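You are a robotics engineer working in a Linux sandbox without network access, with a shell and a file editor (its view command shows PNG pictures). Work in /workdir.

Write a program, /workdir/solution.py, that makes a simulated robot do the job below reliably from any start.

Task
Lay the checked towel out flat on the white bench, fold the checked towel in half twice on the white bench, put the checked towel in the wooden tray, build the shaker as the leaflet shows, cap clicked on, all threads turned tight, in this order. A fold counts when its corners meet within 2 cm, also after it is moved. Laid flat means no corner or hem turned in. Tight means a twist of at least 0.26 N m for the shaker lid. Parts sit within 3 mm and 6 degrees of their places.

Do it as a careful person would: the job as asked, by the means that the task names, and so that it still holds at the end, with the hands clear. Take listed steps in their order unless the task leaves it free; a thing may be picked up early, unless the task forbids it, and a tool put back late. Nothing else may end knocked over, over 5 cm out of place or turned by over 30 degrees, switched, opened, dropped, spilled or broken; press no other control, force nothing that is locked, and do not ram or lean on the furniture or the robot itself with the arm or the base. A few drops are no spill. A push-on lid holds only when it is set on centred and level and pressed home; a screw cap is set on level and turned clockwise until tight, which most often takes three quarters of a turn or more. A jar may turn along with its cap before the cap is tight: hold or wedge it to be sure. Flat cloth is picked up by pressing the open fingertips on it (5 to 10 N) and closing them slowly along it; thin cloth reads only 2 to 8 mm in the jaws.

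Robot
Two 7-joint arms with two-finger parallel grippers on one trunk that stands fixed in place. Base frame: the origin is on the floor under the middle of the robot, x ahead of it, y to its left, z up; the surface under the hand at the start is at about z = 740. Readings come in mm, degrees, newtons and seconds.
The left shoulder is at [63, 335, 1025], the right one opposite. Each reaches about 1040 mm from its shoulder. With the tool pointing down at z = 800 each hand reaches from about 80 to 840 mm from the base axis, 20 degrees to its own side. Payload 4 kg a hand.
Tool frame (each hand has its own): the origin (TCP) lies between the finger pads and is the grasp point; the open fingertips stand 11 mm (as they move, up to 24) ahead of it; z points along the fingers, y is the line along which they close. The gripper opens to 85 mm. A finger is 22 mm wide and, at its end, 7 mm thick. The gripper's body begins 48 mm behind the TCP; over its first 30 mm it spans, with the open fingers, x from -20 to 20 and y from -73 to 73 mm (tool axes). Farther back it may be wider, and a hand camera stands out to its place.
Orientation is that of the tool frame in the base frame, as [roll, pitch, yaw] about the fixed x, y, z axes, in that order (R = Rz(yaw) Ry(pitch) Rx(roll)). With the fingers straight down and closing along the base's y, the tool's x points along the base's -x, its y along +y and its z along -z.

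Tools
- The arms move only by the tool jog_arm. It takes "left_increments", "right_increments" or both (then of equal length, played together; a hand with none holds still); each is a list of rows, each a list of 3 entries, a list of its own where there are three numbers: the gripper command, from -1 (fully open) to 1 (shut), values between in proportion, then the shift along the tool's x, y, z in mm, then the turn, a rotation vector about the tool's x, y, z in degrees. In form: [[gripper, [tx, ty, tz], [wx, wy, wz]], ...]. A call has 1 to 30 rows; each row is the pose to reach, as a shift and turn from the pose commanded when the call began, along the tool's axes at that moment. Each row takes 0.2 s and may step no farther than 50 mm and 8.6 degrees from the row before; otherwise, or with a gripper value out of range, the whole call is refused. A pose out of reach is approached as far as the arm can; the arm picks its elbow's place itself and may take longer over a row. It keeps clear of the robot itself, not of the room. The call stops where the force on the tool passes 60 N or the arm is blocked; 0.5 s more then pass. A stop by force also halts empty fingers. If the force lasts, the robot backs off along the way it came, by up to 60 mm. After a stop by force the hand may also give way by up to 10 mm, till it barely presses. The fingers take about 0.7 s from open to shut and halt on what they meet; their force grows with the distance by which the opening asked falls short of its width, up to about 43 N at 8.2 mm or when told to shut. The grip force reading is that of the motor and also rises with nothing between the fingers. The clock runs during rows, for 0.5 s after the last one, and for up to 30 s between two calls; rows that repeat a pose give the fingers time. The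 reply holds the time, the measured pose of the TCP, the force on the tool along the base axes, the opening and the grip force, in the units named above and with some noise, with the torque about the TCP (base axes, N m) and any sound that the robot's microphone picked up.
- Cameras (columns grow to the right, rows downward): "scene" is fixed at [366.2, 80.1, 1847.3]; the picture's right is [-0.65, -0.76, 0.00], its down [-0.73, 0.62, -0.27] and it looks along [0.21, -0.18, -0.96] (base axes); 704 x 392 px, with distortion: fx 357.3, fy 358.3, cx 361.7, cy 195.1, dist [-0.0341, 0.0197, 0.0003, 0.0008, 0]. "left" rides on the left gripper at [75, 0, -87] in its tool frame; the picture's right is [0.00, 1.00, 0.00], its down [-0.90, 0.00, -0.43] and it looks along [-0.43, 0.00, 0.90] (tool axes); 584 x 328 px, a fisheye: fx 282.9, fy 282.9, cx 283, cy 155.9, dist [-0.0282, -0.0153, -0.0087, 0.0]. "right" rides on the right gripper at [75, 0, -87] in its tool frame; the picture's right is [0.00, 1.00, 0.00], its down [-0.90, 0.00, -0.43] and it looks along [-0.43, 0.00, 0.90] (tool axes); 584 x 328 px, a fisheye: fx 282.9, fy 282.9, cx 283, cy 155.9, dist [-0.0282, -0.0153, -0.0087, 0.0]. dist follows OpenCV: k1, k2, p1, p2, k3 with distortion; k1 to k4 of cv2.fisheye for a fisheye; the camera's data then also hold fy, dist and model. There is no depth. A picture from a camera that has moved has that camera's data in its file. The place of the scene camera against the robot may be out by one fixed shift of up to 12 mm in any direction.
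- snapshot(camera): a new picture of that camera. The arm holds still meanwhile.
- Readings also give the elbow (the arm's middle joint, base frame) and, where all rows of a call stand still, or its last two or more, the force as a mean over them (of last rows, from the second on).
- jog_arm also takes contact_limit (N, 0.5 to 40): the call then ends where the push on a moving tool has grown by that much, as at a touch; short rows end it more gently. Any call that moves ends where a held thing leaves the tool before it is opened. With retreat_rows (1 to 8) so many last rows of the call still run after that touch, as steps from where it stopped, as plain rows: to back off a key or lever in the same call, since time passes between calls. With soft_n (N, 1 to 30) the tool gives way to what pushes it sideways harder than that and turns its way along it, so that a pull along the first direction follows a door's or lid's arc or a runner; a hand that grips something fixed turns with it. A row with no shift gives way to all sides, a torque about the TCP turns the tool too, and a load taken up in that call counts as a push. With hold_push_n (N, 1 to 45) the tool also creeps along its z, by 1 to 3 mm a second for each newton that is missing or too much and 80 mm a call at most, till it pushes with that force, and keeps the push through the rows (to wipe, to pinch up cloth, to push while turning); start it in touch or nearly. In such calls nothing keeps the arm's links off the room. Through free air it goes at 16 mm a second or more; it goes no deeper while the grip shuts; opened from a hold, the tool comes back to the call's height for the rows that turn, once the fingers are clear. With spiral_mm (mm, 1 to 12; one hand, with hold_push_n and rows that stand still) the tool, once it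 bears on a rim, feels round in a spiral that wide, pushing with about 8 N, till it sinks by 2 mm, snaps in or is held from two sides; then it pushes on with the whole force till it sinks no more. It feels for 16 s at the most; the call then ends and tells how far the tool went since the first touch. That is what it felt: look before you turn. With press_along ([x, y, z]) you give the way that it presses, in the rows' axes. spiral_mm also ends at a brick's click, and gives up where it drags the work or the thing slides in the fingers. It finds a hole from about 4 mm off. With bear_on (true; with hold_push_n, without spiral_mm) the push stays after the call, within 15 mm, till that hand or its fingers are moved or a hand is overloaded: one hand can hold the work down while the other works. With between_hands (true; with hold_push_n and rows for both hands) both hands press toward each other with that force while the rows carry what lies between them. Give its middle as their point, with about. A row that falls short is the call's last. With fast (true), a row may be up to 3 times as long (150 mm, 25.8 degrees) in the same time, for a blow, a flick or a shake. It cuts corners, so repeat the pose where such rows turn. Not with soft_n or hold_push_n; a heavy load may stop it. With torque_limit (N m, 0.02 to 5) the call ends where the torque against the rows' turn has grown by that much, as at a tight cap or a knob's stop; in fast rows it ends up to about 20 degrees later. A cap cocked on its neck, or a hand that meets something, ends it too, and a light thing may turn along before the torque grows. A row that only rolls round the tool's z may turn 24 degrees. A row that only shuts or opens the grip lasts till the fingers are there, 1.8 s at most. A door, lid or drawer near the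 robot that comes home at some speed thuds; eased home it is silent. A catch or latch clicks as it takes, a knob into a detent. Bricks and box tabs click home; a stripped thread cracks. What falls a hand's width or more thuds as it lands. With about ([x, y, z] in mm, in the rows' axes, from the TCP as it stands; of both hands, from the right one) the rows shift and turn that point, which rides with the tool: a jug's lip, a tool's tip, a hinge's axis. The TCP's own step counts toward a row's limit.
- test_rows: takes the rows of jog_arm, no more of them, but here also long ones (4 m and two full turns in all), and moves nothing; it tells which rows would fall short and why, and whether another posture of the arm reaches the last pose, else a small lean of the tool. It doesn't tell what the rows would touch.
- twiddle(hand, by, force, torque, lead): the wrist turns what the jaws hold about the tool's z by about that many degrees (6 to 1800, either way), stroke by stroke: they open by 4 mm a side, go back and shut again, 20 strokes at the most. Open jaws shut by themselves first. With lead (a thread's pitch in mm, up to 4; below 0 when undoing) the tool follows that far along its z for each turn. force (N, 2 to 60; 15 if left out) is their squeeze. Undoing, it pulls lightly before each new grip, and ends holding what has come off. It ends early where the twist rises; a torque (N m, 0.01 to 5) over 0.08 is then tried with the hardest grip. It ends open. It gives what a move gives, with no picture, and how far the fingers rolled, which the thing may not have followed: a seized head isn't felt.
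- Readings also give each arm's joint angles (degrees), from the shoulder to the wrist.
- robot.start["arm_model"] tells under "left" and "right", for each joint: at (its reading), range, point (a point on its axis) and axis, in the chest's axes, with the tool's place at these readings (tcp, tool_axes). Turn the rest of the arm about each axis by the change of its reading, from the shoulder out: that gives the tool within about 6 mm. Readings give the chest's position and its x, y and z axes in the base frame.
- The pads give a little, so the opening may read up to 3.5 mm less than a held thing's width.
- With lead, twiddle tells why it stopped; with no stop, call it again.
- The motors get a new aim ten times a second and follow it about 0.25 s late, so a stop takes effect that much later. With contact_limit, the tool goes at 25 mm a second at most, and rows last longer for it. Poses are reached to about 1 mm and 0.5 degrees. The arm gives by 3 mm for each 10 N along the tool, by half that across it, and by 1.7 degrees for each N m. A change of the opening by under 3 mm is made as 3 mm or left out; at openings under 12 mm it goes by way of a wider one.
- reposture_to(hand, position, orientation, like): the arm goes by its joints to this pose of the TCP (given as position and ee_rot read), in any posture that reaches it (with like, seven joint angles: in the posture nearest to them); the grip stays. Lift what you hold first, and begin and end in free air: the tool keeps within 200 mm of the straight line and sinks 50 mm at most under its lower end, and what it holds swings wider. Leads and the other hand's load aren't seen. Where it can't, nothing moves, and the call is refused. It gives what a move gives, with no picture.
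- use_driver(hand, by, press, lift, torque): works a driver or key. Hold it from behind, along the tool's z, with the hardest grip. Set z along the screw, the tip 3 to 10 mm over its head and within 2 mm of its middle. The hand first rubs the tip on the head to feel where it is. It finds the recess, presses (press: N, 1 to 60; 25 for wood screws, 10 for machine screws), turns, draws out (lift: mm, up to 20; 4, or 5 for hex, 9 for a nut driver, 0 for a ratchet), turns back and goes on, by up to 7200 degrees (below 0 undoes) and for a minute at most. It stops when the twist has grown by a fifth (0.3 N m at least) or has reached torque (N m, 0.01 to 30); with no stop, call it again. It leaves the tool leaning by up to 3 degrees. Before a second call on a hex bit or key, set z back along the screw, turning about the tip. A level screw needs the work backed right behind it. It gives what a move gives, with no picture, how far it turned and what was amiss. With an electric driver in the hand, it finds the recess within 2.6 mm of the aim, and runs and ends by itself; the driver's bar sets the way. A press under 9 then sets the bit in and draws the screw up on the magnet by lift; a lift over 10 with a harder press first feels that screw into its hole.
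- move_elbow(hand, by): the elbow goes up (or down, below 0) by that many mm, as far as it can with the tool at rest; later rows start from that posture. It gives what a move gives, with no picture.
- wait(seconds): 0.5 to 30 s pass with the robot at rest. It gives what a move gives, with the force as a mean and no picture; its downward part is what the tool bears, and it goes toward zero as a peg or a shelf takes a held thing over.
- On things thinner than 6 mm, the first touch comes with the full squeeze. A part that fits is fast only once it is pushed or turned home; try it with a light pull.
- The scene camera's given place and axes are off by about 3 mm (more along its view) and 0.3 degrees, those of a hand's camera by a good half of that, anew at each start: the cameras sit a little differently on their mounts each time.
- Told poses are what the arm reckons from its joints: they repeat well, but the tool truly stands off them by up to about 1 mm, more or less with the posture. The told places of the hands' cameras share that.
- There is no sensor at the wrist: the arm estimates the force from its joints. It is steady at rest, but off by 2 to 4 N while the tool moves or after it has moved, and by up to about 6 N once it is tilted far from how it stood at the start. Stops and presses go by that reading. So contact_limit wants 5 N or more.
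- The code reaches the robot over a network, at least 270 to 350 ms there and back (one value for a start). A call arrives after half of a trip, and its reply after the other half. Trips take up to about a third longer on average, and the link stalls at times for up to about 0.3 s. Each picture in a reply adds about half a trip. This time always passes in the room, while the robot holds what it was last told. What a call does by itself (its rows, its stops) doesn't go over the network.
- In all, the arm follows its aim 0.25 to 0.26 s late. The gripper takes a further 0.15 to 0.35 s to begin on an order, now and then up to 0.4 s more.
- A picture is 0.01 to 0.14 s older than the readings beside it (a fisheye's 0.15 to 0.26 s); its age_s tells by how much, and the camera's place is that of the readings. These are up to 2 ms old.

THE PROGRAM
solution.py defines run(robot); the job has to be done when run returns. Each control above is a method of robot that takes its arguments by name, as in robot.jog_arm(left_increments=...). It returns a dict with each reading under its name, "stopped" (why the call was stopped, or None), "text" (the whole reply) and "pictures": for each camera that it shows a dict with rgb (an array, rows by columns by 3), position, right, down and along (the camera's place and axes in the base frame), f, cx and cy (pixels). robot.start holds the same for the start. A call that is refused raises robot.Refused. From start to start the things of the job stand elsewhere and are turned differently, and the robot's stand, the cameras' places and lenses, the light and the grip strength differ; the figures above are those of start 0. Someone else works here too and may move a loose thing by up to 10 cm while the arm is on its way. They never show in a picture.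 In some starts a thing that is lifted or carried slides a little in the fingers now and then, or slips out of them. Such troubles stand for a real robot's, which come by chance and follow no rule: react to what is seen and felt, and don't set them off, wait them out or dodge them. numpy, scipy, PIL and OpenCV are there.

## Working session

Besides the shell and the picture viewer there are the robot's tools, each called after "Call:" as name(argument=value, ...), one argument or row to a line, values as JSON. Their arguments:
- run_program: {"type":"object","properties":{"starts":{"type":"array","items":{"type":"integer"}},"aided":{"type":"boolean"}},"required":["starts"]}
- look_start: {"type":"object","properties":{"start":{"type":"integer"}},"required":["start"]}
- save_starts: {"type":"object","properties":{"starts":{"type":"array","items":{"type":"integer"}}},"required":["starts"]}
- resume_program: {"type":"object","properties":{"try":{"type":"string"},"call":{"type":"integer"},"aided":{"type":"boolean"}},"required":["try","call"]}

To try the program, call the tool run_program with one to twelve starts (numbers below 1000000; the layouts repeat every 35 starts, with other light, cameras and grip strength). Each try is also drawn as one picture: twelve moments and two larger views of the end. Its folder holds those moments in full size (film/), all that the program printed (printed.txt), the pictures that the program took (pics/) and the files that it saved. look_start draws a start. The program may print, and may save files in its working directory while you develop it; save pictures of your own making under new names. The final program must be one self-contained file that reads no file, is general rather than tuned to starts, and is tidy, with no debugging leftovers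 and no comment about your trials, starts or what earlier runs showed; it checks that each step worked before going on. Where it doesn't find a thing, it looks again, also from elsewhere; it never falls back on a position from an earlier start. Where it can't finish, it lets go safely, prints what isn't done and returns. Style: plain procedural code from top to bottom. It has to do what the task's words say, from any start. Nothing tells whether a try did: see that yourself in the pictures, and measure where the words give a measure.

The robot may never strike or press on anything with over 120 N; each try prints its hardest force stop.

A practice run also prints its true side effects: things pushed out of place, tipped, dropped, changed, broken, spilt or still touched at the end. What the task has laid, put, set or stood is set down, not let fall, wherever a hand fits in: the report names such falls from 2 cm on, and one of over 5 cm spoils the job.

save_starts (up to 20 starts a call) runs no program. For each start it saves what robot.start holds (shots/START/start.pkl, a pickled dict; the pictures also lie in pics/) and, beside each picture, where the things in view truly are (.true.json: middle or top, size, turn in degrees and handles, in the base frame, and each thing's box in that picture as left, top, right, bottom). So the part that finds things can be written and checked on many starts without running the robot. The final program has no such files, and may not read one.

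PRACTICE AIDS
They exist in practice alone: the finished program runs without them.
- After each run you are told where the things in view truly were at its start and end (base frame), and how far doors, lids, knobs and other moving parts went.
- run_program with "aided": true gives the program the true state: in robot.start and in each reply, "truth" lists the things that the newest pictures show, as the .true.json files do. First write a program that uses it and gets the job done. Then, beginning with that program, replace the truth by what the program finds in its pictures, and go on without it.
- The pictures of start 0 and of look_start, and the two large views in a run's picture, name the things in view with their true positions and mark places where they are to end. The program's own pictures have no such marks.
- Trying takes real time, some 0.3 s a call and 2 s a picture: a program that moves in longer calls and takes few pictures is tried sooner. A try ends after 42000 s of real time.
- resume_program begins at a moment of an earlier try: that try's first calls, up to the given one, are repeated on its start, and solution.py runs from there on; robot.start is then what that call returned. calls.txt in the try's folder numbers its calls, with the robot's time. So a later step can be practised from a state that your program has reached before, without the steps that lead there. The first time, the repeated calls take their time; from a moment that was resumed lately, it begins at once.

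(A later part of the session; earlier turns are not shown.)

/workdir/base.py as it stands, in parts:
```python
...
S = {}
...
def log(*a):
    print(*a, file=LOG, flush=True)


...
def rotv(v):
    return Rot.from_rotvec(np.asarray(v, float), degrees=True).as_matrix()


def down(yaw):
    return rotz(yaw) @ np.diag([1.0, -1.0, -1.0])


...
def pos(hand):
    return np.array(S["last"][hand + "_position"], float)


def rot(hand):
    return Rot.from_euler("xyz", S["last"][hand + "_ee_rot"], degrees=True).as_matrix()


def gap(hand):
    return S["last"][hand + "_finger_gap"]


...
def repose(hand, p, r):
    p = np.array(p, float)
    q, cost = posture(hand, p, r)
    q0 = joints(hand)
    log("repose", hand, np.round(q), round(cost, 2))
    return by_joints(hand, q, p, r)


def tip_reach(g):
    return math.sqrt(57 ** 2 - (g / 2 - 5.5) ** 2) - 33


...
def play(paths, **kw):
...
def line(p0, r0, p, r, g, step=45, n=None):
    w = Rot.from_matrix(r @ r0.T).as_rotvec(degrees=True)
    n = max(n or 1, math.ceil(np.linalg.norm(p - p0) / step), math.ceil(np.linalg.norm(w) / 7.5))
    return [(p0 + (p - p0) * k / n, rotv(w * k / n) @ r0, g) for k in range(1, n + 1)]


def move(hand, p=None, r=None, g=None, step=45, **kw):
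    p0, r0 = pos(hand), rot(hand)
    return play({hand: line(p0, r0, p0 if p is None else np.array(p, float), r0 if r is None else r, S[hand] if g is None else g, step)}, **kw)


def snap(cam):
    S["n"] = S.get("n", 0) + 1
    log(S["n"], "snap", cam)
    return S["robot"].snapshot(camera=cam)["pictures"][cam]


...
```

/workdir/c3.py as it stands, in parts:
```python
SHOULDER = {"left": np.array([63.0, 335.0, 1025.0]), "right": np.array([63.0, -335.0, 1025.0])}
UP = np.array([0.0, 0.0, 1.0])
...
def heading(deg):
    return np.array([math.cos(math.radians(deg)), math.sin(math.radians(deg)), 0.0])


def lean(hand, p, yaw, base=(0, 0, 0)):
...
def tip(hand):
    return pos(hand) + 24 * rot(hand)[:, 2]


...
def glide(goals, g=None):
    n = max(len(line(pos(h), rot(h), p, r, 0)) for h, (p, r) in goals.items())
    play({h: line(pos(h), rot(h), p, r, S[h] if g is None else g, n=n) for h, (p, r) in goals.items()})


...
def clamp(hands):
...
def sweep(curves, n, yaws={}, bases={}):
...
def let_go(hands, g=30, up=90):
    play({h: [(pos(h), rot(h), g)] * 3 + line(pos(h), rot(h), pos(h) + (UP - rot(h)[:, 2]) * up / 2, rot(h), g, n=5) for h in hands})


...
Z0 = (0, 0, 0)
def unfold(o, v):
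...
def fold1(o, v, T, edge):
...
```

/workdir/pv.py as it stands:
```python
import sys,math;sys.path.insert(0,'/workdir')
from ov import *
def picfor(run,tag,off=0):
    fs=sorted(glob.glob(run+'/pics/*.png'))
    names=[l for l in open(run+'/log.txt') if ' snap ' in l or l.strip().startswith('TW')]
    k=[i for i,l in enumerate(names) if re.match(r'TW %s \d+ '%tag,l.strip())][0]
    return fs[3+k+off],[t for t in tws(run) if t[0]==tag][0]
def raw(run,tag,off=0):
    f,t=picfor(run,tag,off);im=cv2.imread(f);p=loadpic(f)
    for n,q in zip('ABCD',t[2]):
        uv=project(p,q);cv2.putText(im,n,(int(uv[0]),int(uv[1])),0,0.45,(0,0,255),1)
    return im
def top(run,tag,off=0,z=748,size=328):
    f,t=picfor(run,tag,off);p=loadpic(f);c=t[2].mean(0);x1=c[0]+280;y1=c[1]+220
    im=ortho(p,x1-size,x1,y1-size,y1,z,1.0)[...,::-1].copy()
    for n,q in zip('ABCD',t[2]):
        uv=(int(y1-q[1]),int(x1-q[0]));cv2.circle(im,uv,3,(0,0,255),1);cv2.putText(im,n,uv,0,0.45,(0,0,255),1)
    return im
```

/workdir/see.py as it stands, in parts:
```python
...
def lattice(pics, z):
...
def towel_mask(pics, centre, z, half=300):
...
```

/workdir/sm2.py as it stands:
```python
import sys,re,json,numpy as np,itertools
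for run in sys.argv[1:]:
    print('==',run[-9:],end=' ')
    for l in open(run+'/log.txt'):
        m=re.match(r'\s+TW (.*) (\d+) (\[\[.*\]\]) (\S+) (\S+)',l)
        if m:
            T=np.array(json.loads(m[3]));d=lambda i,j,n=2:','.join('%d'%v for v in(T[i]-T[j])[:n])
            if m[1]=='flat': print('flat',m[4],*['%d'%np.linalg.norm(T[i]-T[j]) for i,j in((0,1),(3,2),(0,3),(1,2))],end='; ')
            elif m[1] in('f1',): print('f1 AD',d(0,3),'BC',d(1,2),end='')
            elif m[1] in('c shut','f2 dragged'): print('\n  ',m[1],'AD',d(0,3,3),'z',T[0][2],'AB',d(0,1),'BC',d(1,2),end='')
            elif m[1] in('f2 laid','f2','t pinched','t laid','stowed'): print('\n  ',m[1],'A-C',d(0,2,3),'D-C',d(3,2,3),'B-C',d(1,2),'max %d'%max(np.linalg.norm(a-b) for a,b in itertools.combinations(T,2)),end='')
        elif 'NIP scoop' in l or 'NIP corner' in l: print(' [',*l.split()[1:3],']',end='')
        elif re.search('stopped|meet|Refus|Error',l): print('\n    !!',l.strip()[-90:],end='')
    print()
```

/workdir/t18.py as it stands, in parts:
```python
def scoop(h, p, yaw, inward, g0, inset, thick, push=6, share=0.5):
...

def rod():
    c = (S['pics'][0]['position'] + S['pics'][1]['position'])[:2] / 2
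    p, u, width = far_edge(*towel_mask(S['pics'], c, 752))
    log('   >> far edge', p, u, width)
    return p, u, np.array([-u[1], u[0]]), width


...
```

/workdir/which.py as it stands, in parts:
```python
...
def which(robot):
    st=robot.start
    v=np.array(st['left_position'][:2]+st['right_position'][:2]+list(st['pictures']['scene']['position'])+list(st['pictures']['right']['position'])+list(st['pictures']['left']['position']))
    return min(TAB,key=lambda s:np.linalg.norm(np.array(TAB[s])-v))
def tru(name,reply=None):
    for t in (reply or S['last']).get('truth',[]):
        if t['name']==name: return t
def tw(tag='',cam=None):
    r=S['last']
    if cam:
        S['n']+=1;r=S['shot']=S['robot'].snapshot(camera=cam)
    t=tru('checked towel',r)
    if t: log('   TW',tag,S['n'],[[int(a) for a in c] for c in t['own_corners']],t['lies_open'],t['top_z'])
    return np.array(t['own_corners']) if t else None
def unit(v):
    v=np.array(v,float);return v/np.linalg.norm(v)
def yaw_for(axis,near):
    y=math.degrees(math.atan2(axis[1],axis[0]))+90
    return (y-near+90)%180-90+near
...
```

View /tmp/a.png

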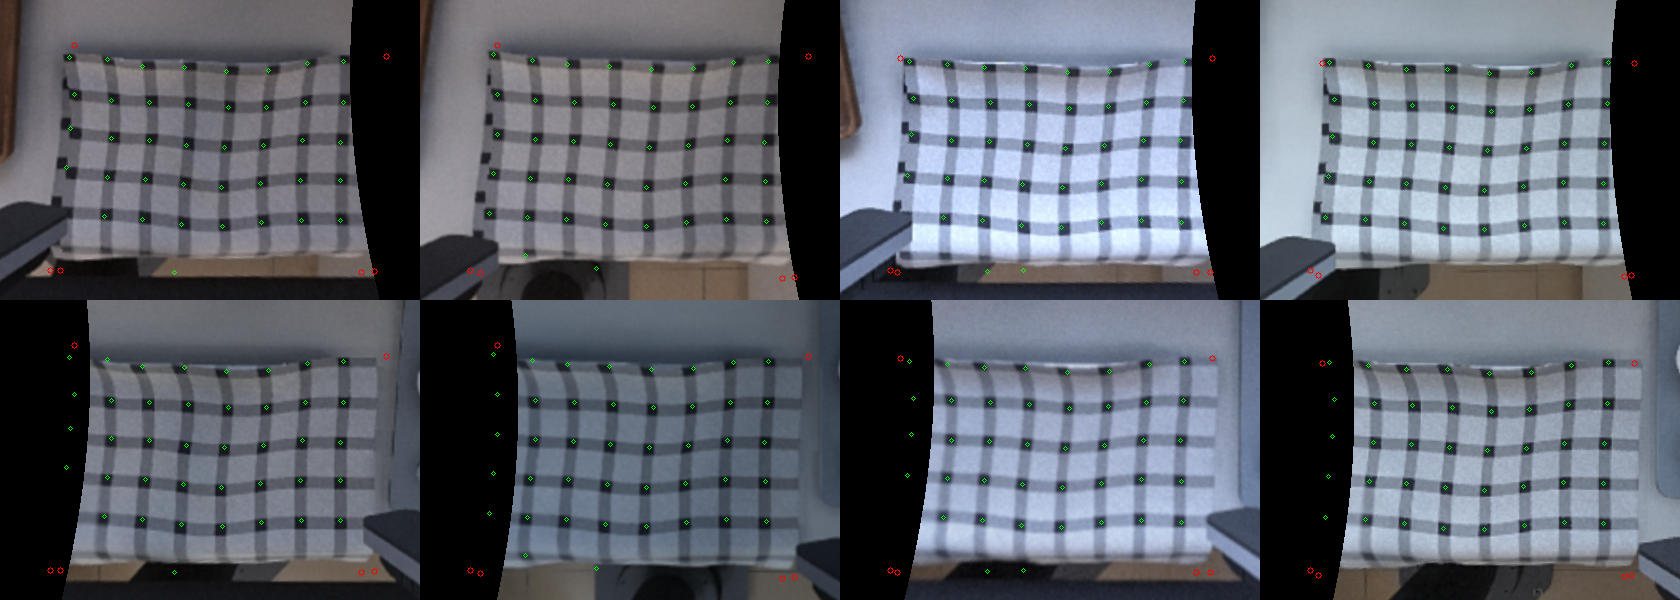

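```bash
cd /workdir; cat > /tmp/v.py <<'E'
import sys;sys.path.insert(0,'/workdir')
from pv import *
rows=[]
for s in (17,24,7,12):
    run='runs/024_start%d'%s
    rows.append(np.hstack([raw(run,'t pinched'),raw(run,'t half'),raw(run,'t laid'),raw(run,'stowed')]))
cv2.imwrite('/tmp/a.png',cv2.resize(np.vstack(rows),None,fx=0.72,fy=0.72,interpolation=cv2.INTER_AREA))
E
python /tmp/v.py; cat mock.py
```

```text
import sys,os,pickle,numpy as np,importlib.util,traceback
sys.path.insert(0,'/workdir')
from scipy.spatial.transform import Rotation as Rot
from lib0 import loadpic,truth
import ov
class Refused(Exception): pass
class Mock:
    Refused=Refused
    def __init__(s,start,m):
        s.m=m;s.start=pickle.load(open(f'/workdir/shots/{start}/start.pkl','rb'));s.r={k:v for k,v in s.start.items() if k not in('pictures','arm_model')}
        s.r['text']='';s.r['stopped']=None;s.start['truth']=s.r['truth']=list(truth(start).values());s.pics={};b=truth(start)['white bench']['top'];s.r['truth'].append(dict(name='shaker leaflet',centre=[b[0]+190,b[1]-300,850],yaw=-90))
    def ik(s,h):
        p=np.array(s.r[h+'_position']);r=Rot.from_euler('xyz',s.r[h+'_ee_rot'],degrees=True).as_matrix()
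        q,c=s.m.posture(h,p,r)
        if c>3: print('  reach?',h,np.round(p),round(c,1),np.round(q),traceback.extract_stack()[-4].name,traceback.extract_stack()[-5].name)
        s.r[h+'_joint angles']=list(q);s.r[h+'_elbow']=list(s.m.forward(h,q)[2][3])
    def out(s): return dict(s.r)
    def jog_arm(s,left_increments=None,right_increments=None,**kw):
        if left_increments and right_increments: assert len(left_increments)==len(right_increments)
        for h,rows in(('left',left_increments),('right',right_increments)):
            if not rows: continue
            assert len(rows)<=30
            p=np.array(s.r[h+'_position']);r=Rot.from_euler('xyz',s.r[h+'_ee_rot'],degrees=True)
            t0,w0=np.zeros(3),Rot.identity()
            for g,t,w in rows:
                W=Rot.from_rotvec(w,degrees=True);d=(w0.inv()*W).as_rotvec(degrees=True)
                k=3 if kw.get('fast') else 1
                if np.linalg.norm(t-t0)>50*k or np.linalg.norm(d)>(24 if np.hypot(*d[:2])<1e-3 else 8.6*k): print('  REFUSED',h,np.linalg.norm(t-t0),d,[f.name+str(f.lineno) for f in traceback.extract_stack()[-5:-1]])
                t0,w0=np.array(t),W
            s.r[h+'_position']=list(p+r.apply(t0));s.r[h+'_ee_rot']=list((r*w0).as_euler('xyz',degrees=True))
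            s.r[h+'_finger_gap']=max(4.0,(1-g)*42.5);s.r[h+'_finger_force']=30;s.ik(h)
        s.r['t']+=0.2*len(left_increments or right_increments)+0.9
        return s.out()
    def reposture_to(s,hand,position,orientation,like=None):
        if like is not None: s.r['t']+=1+np.abs(np.array(like)-s.r[hand+'_joint angles']).max()/20;s.r[hand+'_joint angles']=like
        s.r[hand+'_position']=position;s.r[hand+'_ee_rot']=orientation;s.ik(hand);return s.out()
    def move_elbow(s,**k): return s.out()
    def wait(s,**k): return s.out()
    def twiddle(s,**k): return s.out()
    def snapshot(s,camera): s.r['t']+=0.6;return dict(pictures={camera:s.pics.get(camera) or s.start['pictures'][camera]},truth=s.r['truth'])
if __name__=='__main__':
    run=os.path.abspath(sys.argv[1]);st=int(run.split('start')[-1])
    os.chdir('/tmp/w');sp=importlib.util.spec_from_file_location('m','/workdir/solution.py');m=importlib.util.module_from_spec(sp);sp.loader.exec_module(m)
    R=Mock(st,m);T=[t for t in ov.tws(run) if t[0] in('start','l1','flat','f1')];P=dict(zip([t[0] for t in T],zip(T,ov.pairs(run))))
    look=m.look
    def lk(c,tag,z=1000):
        if tag in P:
            t,(a,b)=P[tag];R.pics=dict(left=loadpic(a),right=loadpic(b))
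            for q in R.r['truth']:
                if q['name']=='checked towel': q['own_corners']=t[2].astype(float);q['lies_open']=t[3]
        return look(c,tag,z)
    m.look=lk
    if len(sys.argv)>2: m.which=lambda r:int(sys.argv[2])
    m.init(R);m.main(R);print('ok t',round(R.r['t']))
```

View /tmp/a.png

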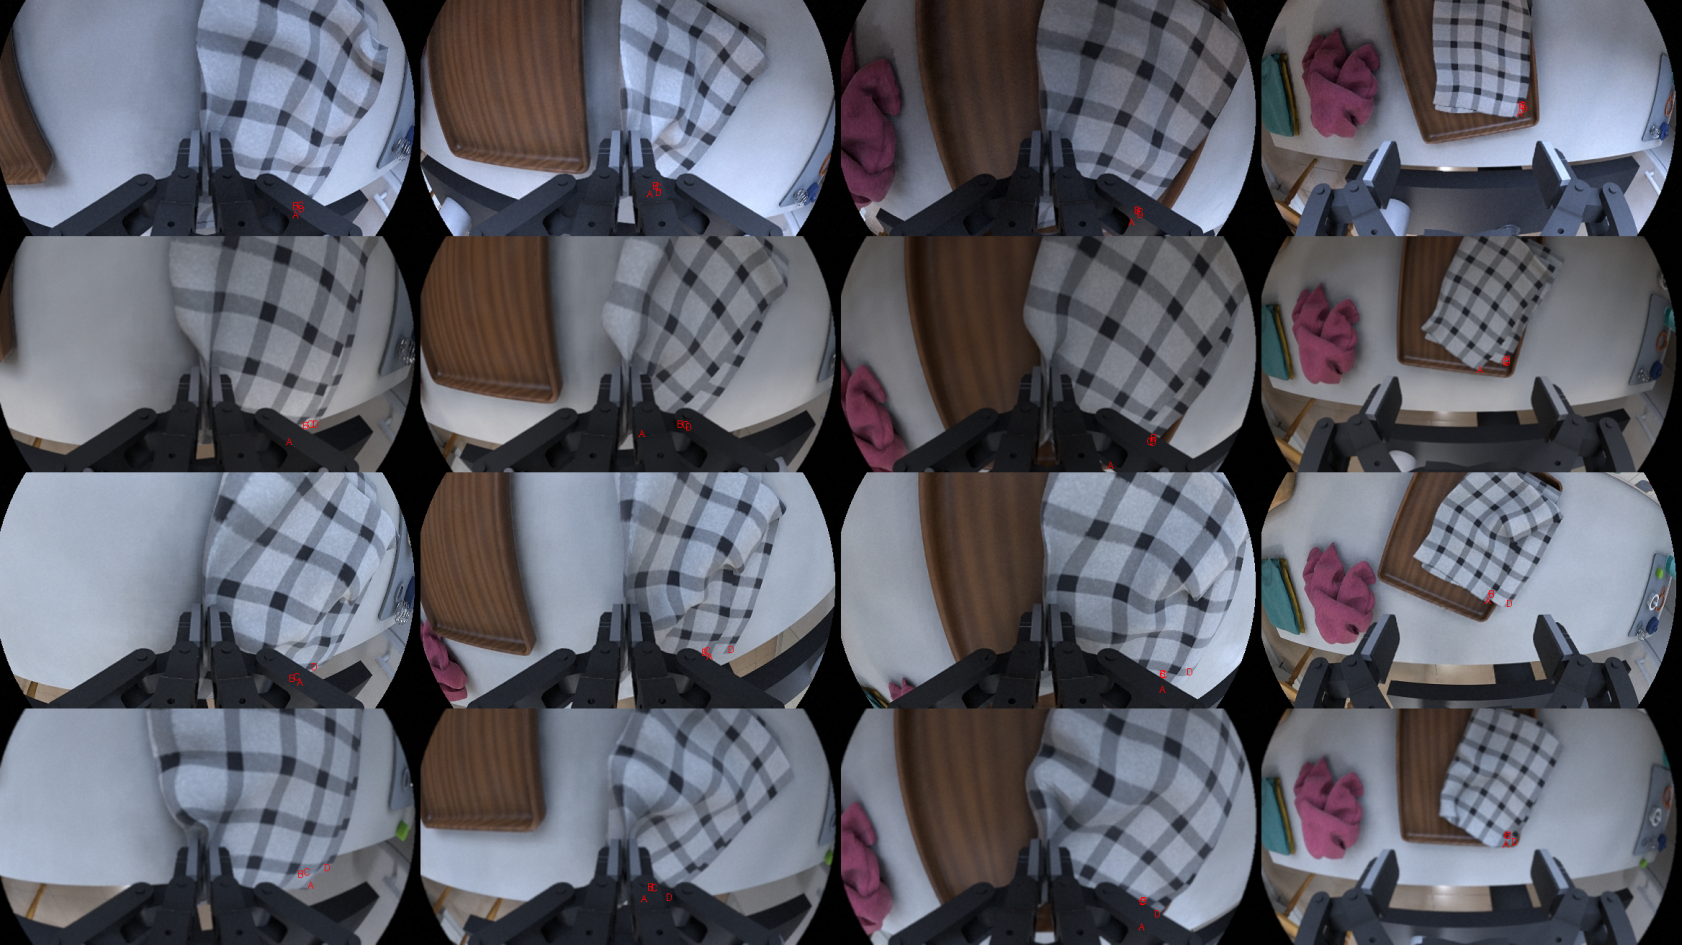

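```bash
cd /workdir; python - <<'E'
s=open('t18.py').read()
head=s[:s.index('def rod():')]
body='''
def check_at(L, i, j):
    I, P = np.array(list(L), float), np.array(list(L.values()))
    axes = np.linalg.lstsq(np.c_[I, np.ones(len(I))], P, rcond=None)[0][:2]
    k = (abs(I - [i, j]) @ [1, 2]).argmin()
    return P[k] + ([i, j] - I[k]) @ axes, unit(axes[0]), unit(axes[1])


def rod_ends():
    L = lattice(S['pics'], 748); I = np.array(list(L))
    i1 = max(i for i in I[:, 0] if (I[:, 0] == i).sum() >= 4); j0 = min(j for j in I[:, 1] if (I[:, 1] == j).sum() >= 3)
    a, u, w = check_at(L, i1, j0 + 7); b = check_at(L, i1, j0)[0]
    w = unit(a - b)
    log('   >> rod', a, b, len(L), (i1, j0 + 7) in L)
    return a + 5 * w + 3 * u, b - 32 * w + 3 * u, w


def side_pose(h, t, phi):
    psi = S['psi'][h]
    while psi < 30 and np.linalg.norm(t - 333 * (rotv([phi, 0, 0]) @ rotv([0, psi, 0]) @ down(0))[:, 2] - SHOULDER[h]) < 300:
        psi += 0.5
    return lean(h, t + 24 * UP, 0, Rot.from_matrix(rotv([phi, 0, 0]) @ rotv([0, psi, 0])).as_rotvec(degrees=True))


def by_finger(t, r, g, side):
    return t - r[:, 2] * tip_reach(g) + side * r[:, 1] * g / 2, r, g


def corner_grip(x, y, b):
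    h = 'left'; g0 = 70
    r = side_pose(h, np.array([x, y, 735.]), -28)
    at = lambda dy, z, g: by_finger(np.array([x + r[0, 2] * (742 - z + 6), y + dy, z]), r, g, 1)
    z0 = 731 - 0.88 * b
    p = at(16, z0 - 9, g0)
    repose(h, p[0] + [20, 0, 130], r)
    move(h, p[0] + [0, 0, 70], r, g0)
    path = line(pos(h), rot(h), *p, n=3) + line(p[0], r, *at(-0.47 * b, z0, g0), n=3)
    path += [at(-b * (0.47 + 0.53 * k * k), z0 + (747 - z0) * k, g0) for k in (0.25, 0.5, 0.75, 1, 1)]
    play({h: path + [at(-b, 747, g) for g in (56, 42, 28, 13, 13)] + [at(-b, 747, 0)] * 3})
    if S['last']['left_finger_force'] < 19: clamp([h])
    log('   NIP corner', gap(h), S["last"][h + "_finger_force"])


def carry(knots, n):
    paths = {}
    for h, curve in knots.items():
        t0 = tip(h)
        fix = Rot.from_matrix(rot(h) @ side_pose(h, t0, curve(0, t0)[1]).T).as_rotvec(degrees=True)
        paths[h] = []
        for s in np.arange(1, n + 1) / n:
            t, phi = curve(s, t0)
            r = rotv(fix * (1 - s)) @ side_pose(h, t, phi)
            paths[h].append((t - 24 * r[:, 2], r, 0))
    play(paths)


def fold2(o, v, T, edge):
    A, B, C, D = T
    RL, RR, w = rod_ends(); u = np.array([w[1], -w[0]])
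    yl = max(A[1], D[1]); nr = (B + C) / 2; bite = v['bite']
    S['psi'] = dict(left=max(0, math.degrees(math.asin((300 - edge + 15) / 333))), right=0)
    move('right', np.r_[max(RL[0], 380), RR[1], 1000])
    corner_grip(edge - 15, yl, bite)
    tw('c shut', 'left')
    repose('right', np.r_[RL - w * 200, 930], down(0))
    g0, inset, thick, share = v['sc']
    for k in range(3):
        if scoop('right', RL - u * 12 + w * 6 * k, yaw_for(-w, 0), -w, g0 + 6 * k, inset + 6 * k, thick, 7, share): break
        let_go(['right'], g0, 40)
    tw('f2 pinched', 'right')
    if min(gap('left'), gap('right')) < 0.5: raise RuntimeError('no grip')
    dy = v['dy']
    inl = {'left': bite, 'right': v['inl']}
    go = lambda d, a, b: (lambda s, t0: (t0 + np.array(d) * [s, s, min(1, 3 * s)], a + (b - a) * s))
    carry({'left': go([0, dy, 36], -28, -28), 'right': go([0, dy, 36], 0, -15)}, 8)
    ends = {'left': np.r_[tip('left')[0], nr[1] + dy + bite, 751], 'right': np.r_[tip('right')[0], RR[1] + dy + inl['right'], v['zr']]}
    starts = {h: tip(h) for h in H}
    def arc(h, a, b):
        p0, p1 = (-28, v['lean']) if h == 'left' else (-15, v['lean'] + 10)
        def at(k):
            to, m = ends[h], (ends[h] + starts[h]) / 2
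            return m + (m - to) * math.cos(math.pi * k) + UP * v['h'] * (m[1] - to[1]) * math.sin(math.pi * k)
        return lambda s, t0: (at(a + (b - a) * s) + (t0 - at(a)) * (1 - s), p0 + (p1 - p0) * (a + (b - a) * s))
    carry({h: arc(h, 0, 0.55) for h in H}, 11)
    T = tw('f2 dragged', 'left')[:, :2]; snap('right')
    nr2 = (T[1] + T[2]) / 2
    log('   >> base moved', nr2 - nr, dy)
    for h in H: ends[h] += np.r_[nr2[0] - nr[0], nr2[1] - nr[1] - dy - v['over'], 0]
    carry({h: arc(h, 0.55, 1) for h in H}, 12)
    tw('f2 laid', 'left'); snap('right')
    g1, side, dz, travel = v['rel']
    hold = {h: (tip(h), rot(h)) for h in H}
    rise = lambda h, g: UP * max(0, -g * hold[h][1][2, 1])
    play({h: [by_finger(t + rise(h, g) + [0, g * (1 - side) / 2, 0], r, g, 1) for g in (13, 13, (13 + g1) / 2, g1, g1, g1)] for h, (t, r) in hold.items()})
    tw('f2 open', 'left')
    play({h: [(pos(h) + [0, -travel * k / 6, dz], rot(h), g1) for k in (0, 1, 2, 3, 4, 5, 6, 6)] for h in H})
    tw('f2 wiped', 'left')
    c = np.array([nr2[0] + 113, nr2[1] + 78])
    play({h: line(pos(h), rot(h), pos(h) + [0, 0, 50], rot(h), g1, n=4) for h in H})
    up = {h: pos(h) + [0, 60, 80] for h in H}
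    glide({h: (up[h], side_pose(h, up[h], 0 if h == 'left' else 10)) for h in H})
    move('right', np.r_[up['right'][0], o[1] - 520, 1000], down(0))
    q = np.r_[c + [-10, 40], 960]
    move('left', q, lean('left', q, 0), 60)
    T = tw('f2', 'left')
    S['pics'] = [S['shot']['pictures']['left']] * 2
    return T[:, :2], c


def stow(o, v, T, c):
    t = tru('linen tray', S['shot']) or tru('linen tray', S['robot'].start)
    mask, pts = towel_mask(S['pics'], c, 750)
    x = c[0] + v['sx']
    ys = [pts[i, np.flatnonzero(mask[i])[-1], 1] for i in range(mask.shape[0]) if mask[i].any() and abs(pts[i, 0, 0] - x) < 30]
    sp = np.array([x, np.median(ys)]); log('   >> spine', sp, c)
    g0, inset, thick, share = v['sp']
    for k in range(2):
        if scoop('left', sp - [0, 10 * k], 0, np.array([0, -1.]), g0, inset, thick, 6, share): break
        let_go(['left'], 50, 40)
    tw('t pinched', 'left')
    d = heading(t['yaw'] + 180)[:2]; tc = np.array(t['top'][:2]); yaw = t['yaw'] + 90
    end = tc + d * 82 + heading(yaw)[:2] * v['sx']
    t0 = tip('left')[:2]
    def bez(s, _):
        k = np.linalg.norm(end - t0) / 3
        q = (1 - s) ** 3 * t0 + 3 * s * (1 - s) ** 2 * (t0 + [0, k * 0.5]) + 3 * s * s * (1 - s) * (end - d * k * 1.8) + s ** 3 * end
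        return np.r_[q, 748 + (v['z'] - 748) * min(1, s * 6, (1 - s) * 5 + 0.15)]
    sweep({'left': lambda s, t: bez(s / 2, t)}, 12, {'left': yaw}, {'left': Z0})
    tw('t half', 'left')
    sweep({'left': lambda s, t: bez(0.5 + s / 2, t)}, 12)
    tw('t laid', 'left')
    t, r = tip('left'), rot('left')
    play({'left': [by_finger(t + np.r_[d, 0] * min(10, g * 0.5), r, g, 1) for g in (13, 13, 20, 26, 26)]})
    move('left', pos('left') + 60 * UP, step=15)
    move('left', np.r_[tc - [20, 0], 990], down(0), 85)
    tw('stowed', 'left')


def main(robot):
    S1, S2 = (44, 34, 2, 0.5), (40, 28, 2, 0.5)
    P1, P2, P3 = (48, 30, 2, 0), (48, 32, 3, 0.25), (54, 38, 1, 0)
    R1, R2, R3, R4 = (14, 0, 0, 26), (30, 1, 2, 24), (30, 1, 7, 24), (24, -1, 4, 40)
    V = lambda sc, bite, dy, h, lean, rel, sp, z, sx: dict(hem=(20, 46), un=0, hang=28, sc=sc, inl=sc[1] - 12, zr=760, bite=bite, dy=dy, h=h, over=2, lean=lean, rel=rel, sp=sp, z=z, sx=sx)
    v = {0: V(S1, 18, 60, 0.75, 0, R1, P1, 810, 0), 9: V(S2, 18, 60, 0.75, 0, R2, P2, 810, 10), 24: V(S1, 18, 60, 0.9, 0, R3, P3, 810, 0),
         20: V(S2, 22, 60, 0.75, 10, R1, P2, 800, 10), 11: V(S1, 22, 60, 0.9, 0, R2, P3, 810, 10), 7: V(S2, 22, 60, 0.75, 10, R3, P1, 800, 0),
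         27: V(S1, 18, 60, 0.9, 12, R1, P3, 820, 20), 1: V(S2, 18, 60, 0.6, 10, R2, P1, 810, 20), 12: V(S1, 22, 60, 0.75, 0, R4, P2, 820, 0),
         2: V(S2, 14, 60, 0.75, 0, R3, P1, 810, 10), 30: V(S1, 18, 60, 0.6, 0, R4, P2, 800, 0), 17: V(S2, 14, 60, 0.9, 0, R1, P3, 810, 10)}[which(robot)]
    o = np.array(tru('white bench')['top'][:2])
    T, edge = unfold(o, v)
    T = fold1(o, v, T, edge)
    T, c = fold2(o, v, T, edge)
    stow(o, v, T, c)
'''
body=body.replace(' 30: V(',' 14: V(')
open('t19.py','w').write(head+body)
s=open('sm2.py').read().replace("'f2 laid','f2',","'f2 laid','f2 open','f2 wiped','f2',").replace("elif re.search(","elif 'base moved' in l: print(' moved',*[round(float(x)) for x in re.findall(r'-?\\d+\\.\\d*',l)],end='')\n        elif re.search(")
open('sm2.py','w').write(s)
E
cat base.py which.py see.py c3.py t19.py > solution.py; mkdir -p /tmp/w; python mock.py runs/024_start17 17 2>&1 | tail -12; python mock.py runs/024_start27 27 2>&1 | tail;  python mock.py runs/024_start2 2 2>&1 | tail
```

```text
ok t 175
Traceback (most recent call last):
  File "/workdir/mock.py", line 54, in <module>
    m.init(R);m.main(R);print('ok t',round(R.r['t']))
              ~~~~~~^^^
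  File "/workdir/solution.py", line 674, in main
    T = fold1(o, v, T, edge)
  File "/workdir/solution.py", line 492, in fold1
    im = min(rows, key=lambda i: abs(L[i, j1][0] + L[i, j1 - 7][0] - T[:, 0].sum() / 2))
ValueError: min() iterable argument is empty
  reach? left [577. -66. 852.] 30.6 [ 33.  78.  19.   5. -30. 112.  56.] let_go fold1
  reach? left [ 364. -376.  782.] 59.1 [ 68.  83.  25.   5. -25.  87. -65.] fold2 main
  reach? left [ 364. -376.  832.] 112.0 [ 68.  79.  34.   5. -34.  91. -65.] fold2 main
ok t 173
```

```bash
cd /workdir; ls runs/024_start27/pics | head -30 | tr '\n' ' '; grep -E "rows|TW" runs/024_start27/log.txt | cut -c1-120 | head
```

```text
000_left.json 000_left.png 000_right.json 000_right.png 000_scene.json 000_scene.png 005_left.json 005_left.png 006_right.json 006_right.png 020_left.json 020_left.png 022_right.json 022_right.png 028_right.json 028_right.png 038_left.json 038_left.png 039_right.json 039_right.png 054_left.json 054_left.png 056_right.json 056_right.png 062_left.json 062_left.png 066_left.json 066_left.png 077_right.json 077_right.png    TW start 5 [[397, 93, 744], [636, -79, 743], [773, -248, 741], [538, -53, 742]] 0.57 762.0
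   TW l1 16 [[689, 112, 741], [703, -200, 741], [513, -258, 750], [528, -41, 741]] 0.6 765.0
   TW l2 pinched 21 [[671, 110, 742], [684, -198, 741], [537, -258, 751], [536, -40, 741]] 0.57 765.0
   TW flat 29 [[843, 99, 741], [829, -207, 741], [389, -219, 741], [388, 95, 743]] 1.0 757.0
   >> rows 5 [-5, -4, -3, -2, -1, 0, 1, 2, 3, 4, 5]
   TW f1 41 [[357, 114, 722], [355, -198, 723], [354, -207, 726], [355, 106, 729]] 0.51 760.0
   TW c open 46 [[357, 96, 770], [355, -198, 723], [354, -207, 726], [356, 91, 773]] 0.5 773.0
   TW c shut 49 [[356, 99, 773], [359, -181, 698], [356, -188, 697], [354, 98, 772]] 0.46 773.0
   TW f2 pinched 57 [[356, 99, 773], [361, -181, 701], [358, -188, 701], [355, 98, 772]] 0.43 773.0
   TW f2 dragged 59 [[408, 157, 813], [358, -101, 740], [358, -108, 742], [407, 156, 812]] 0.47 813.0
```

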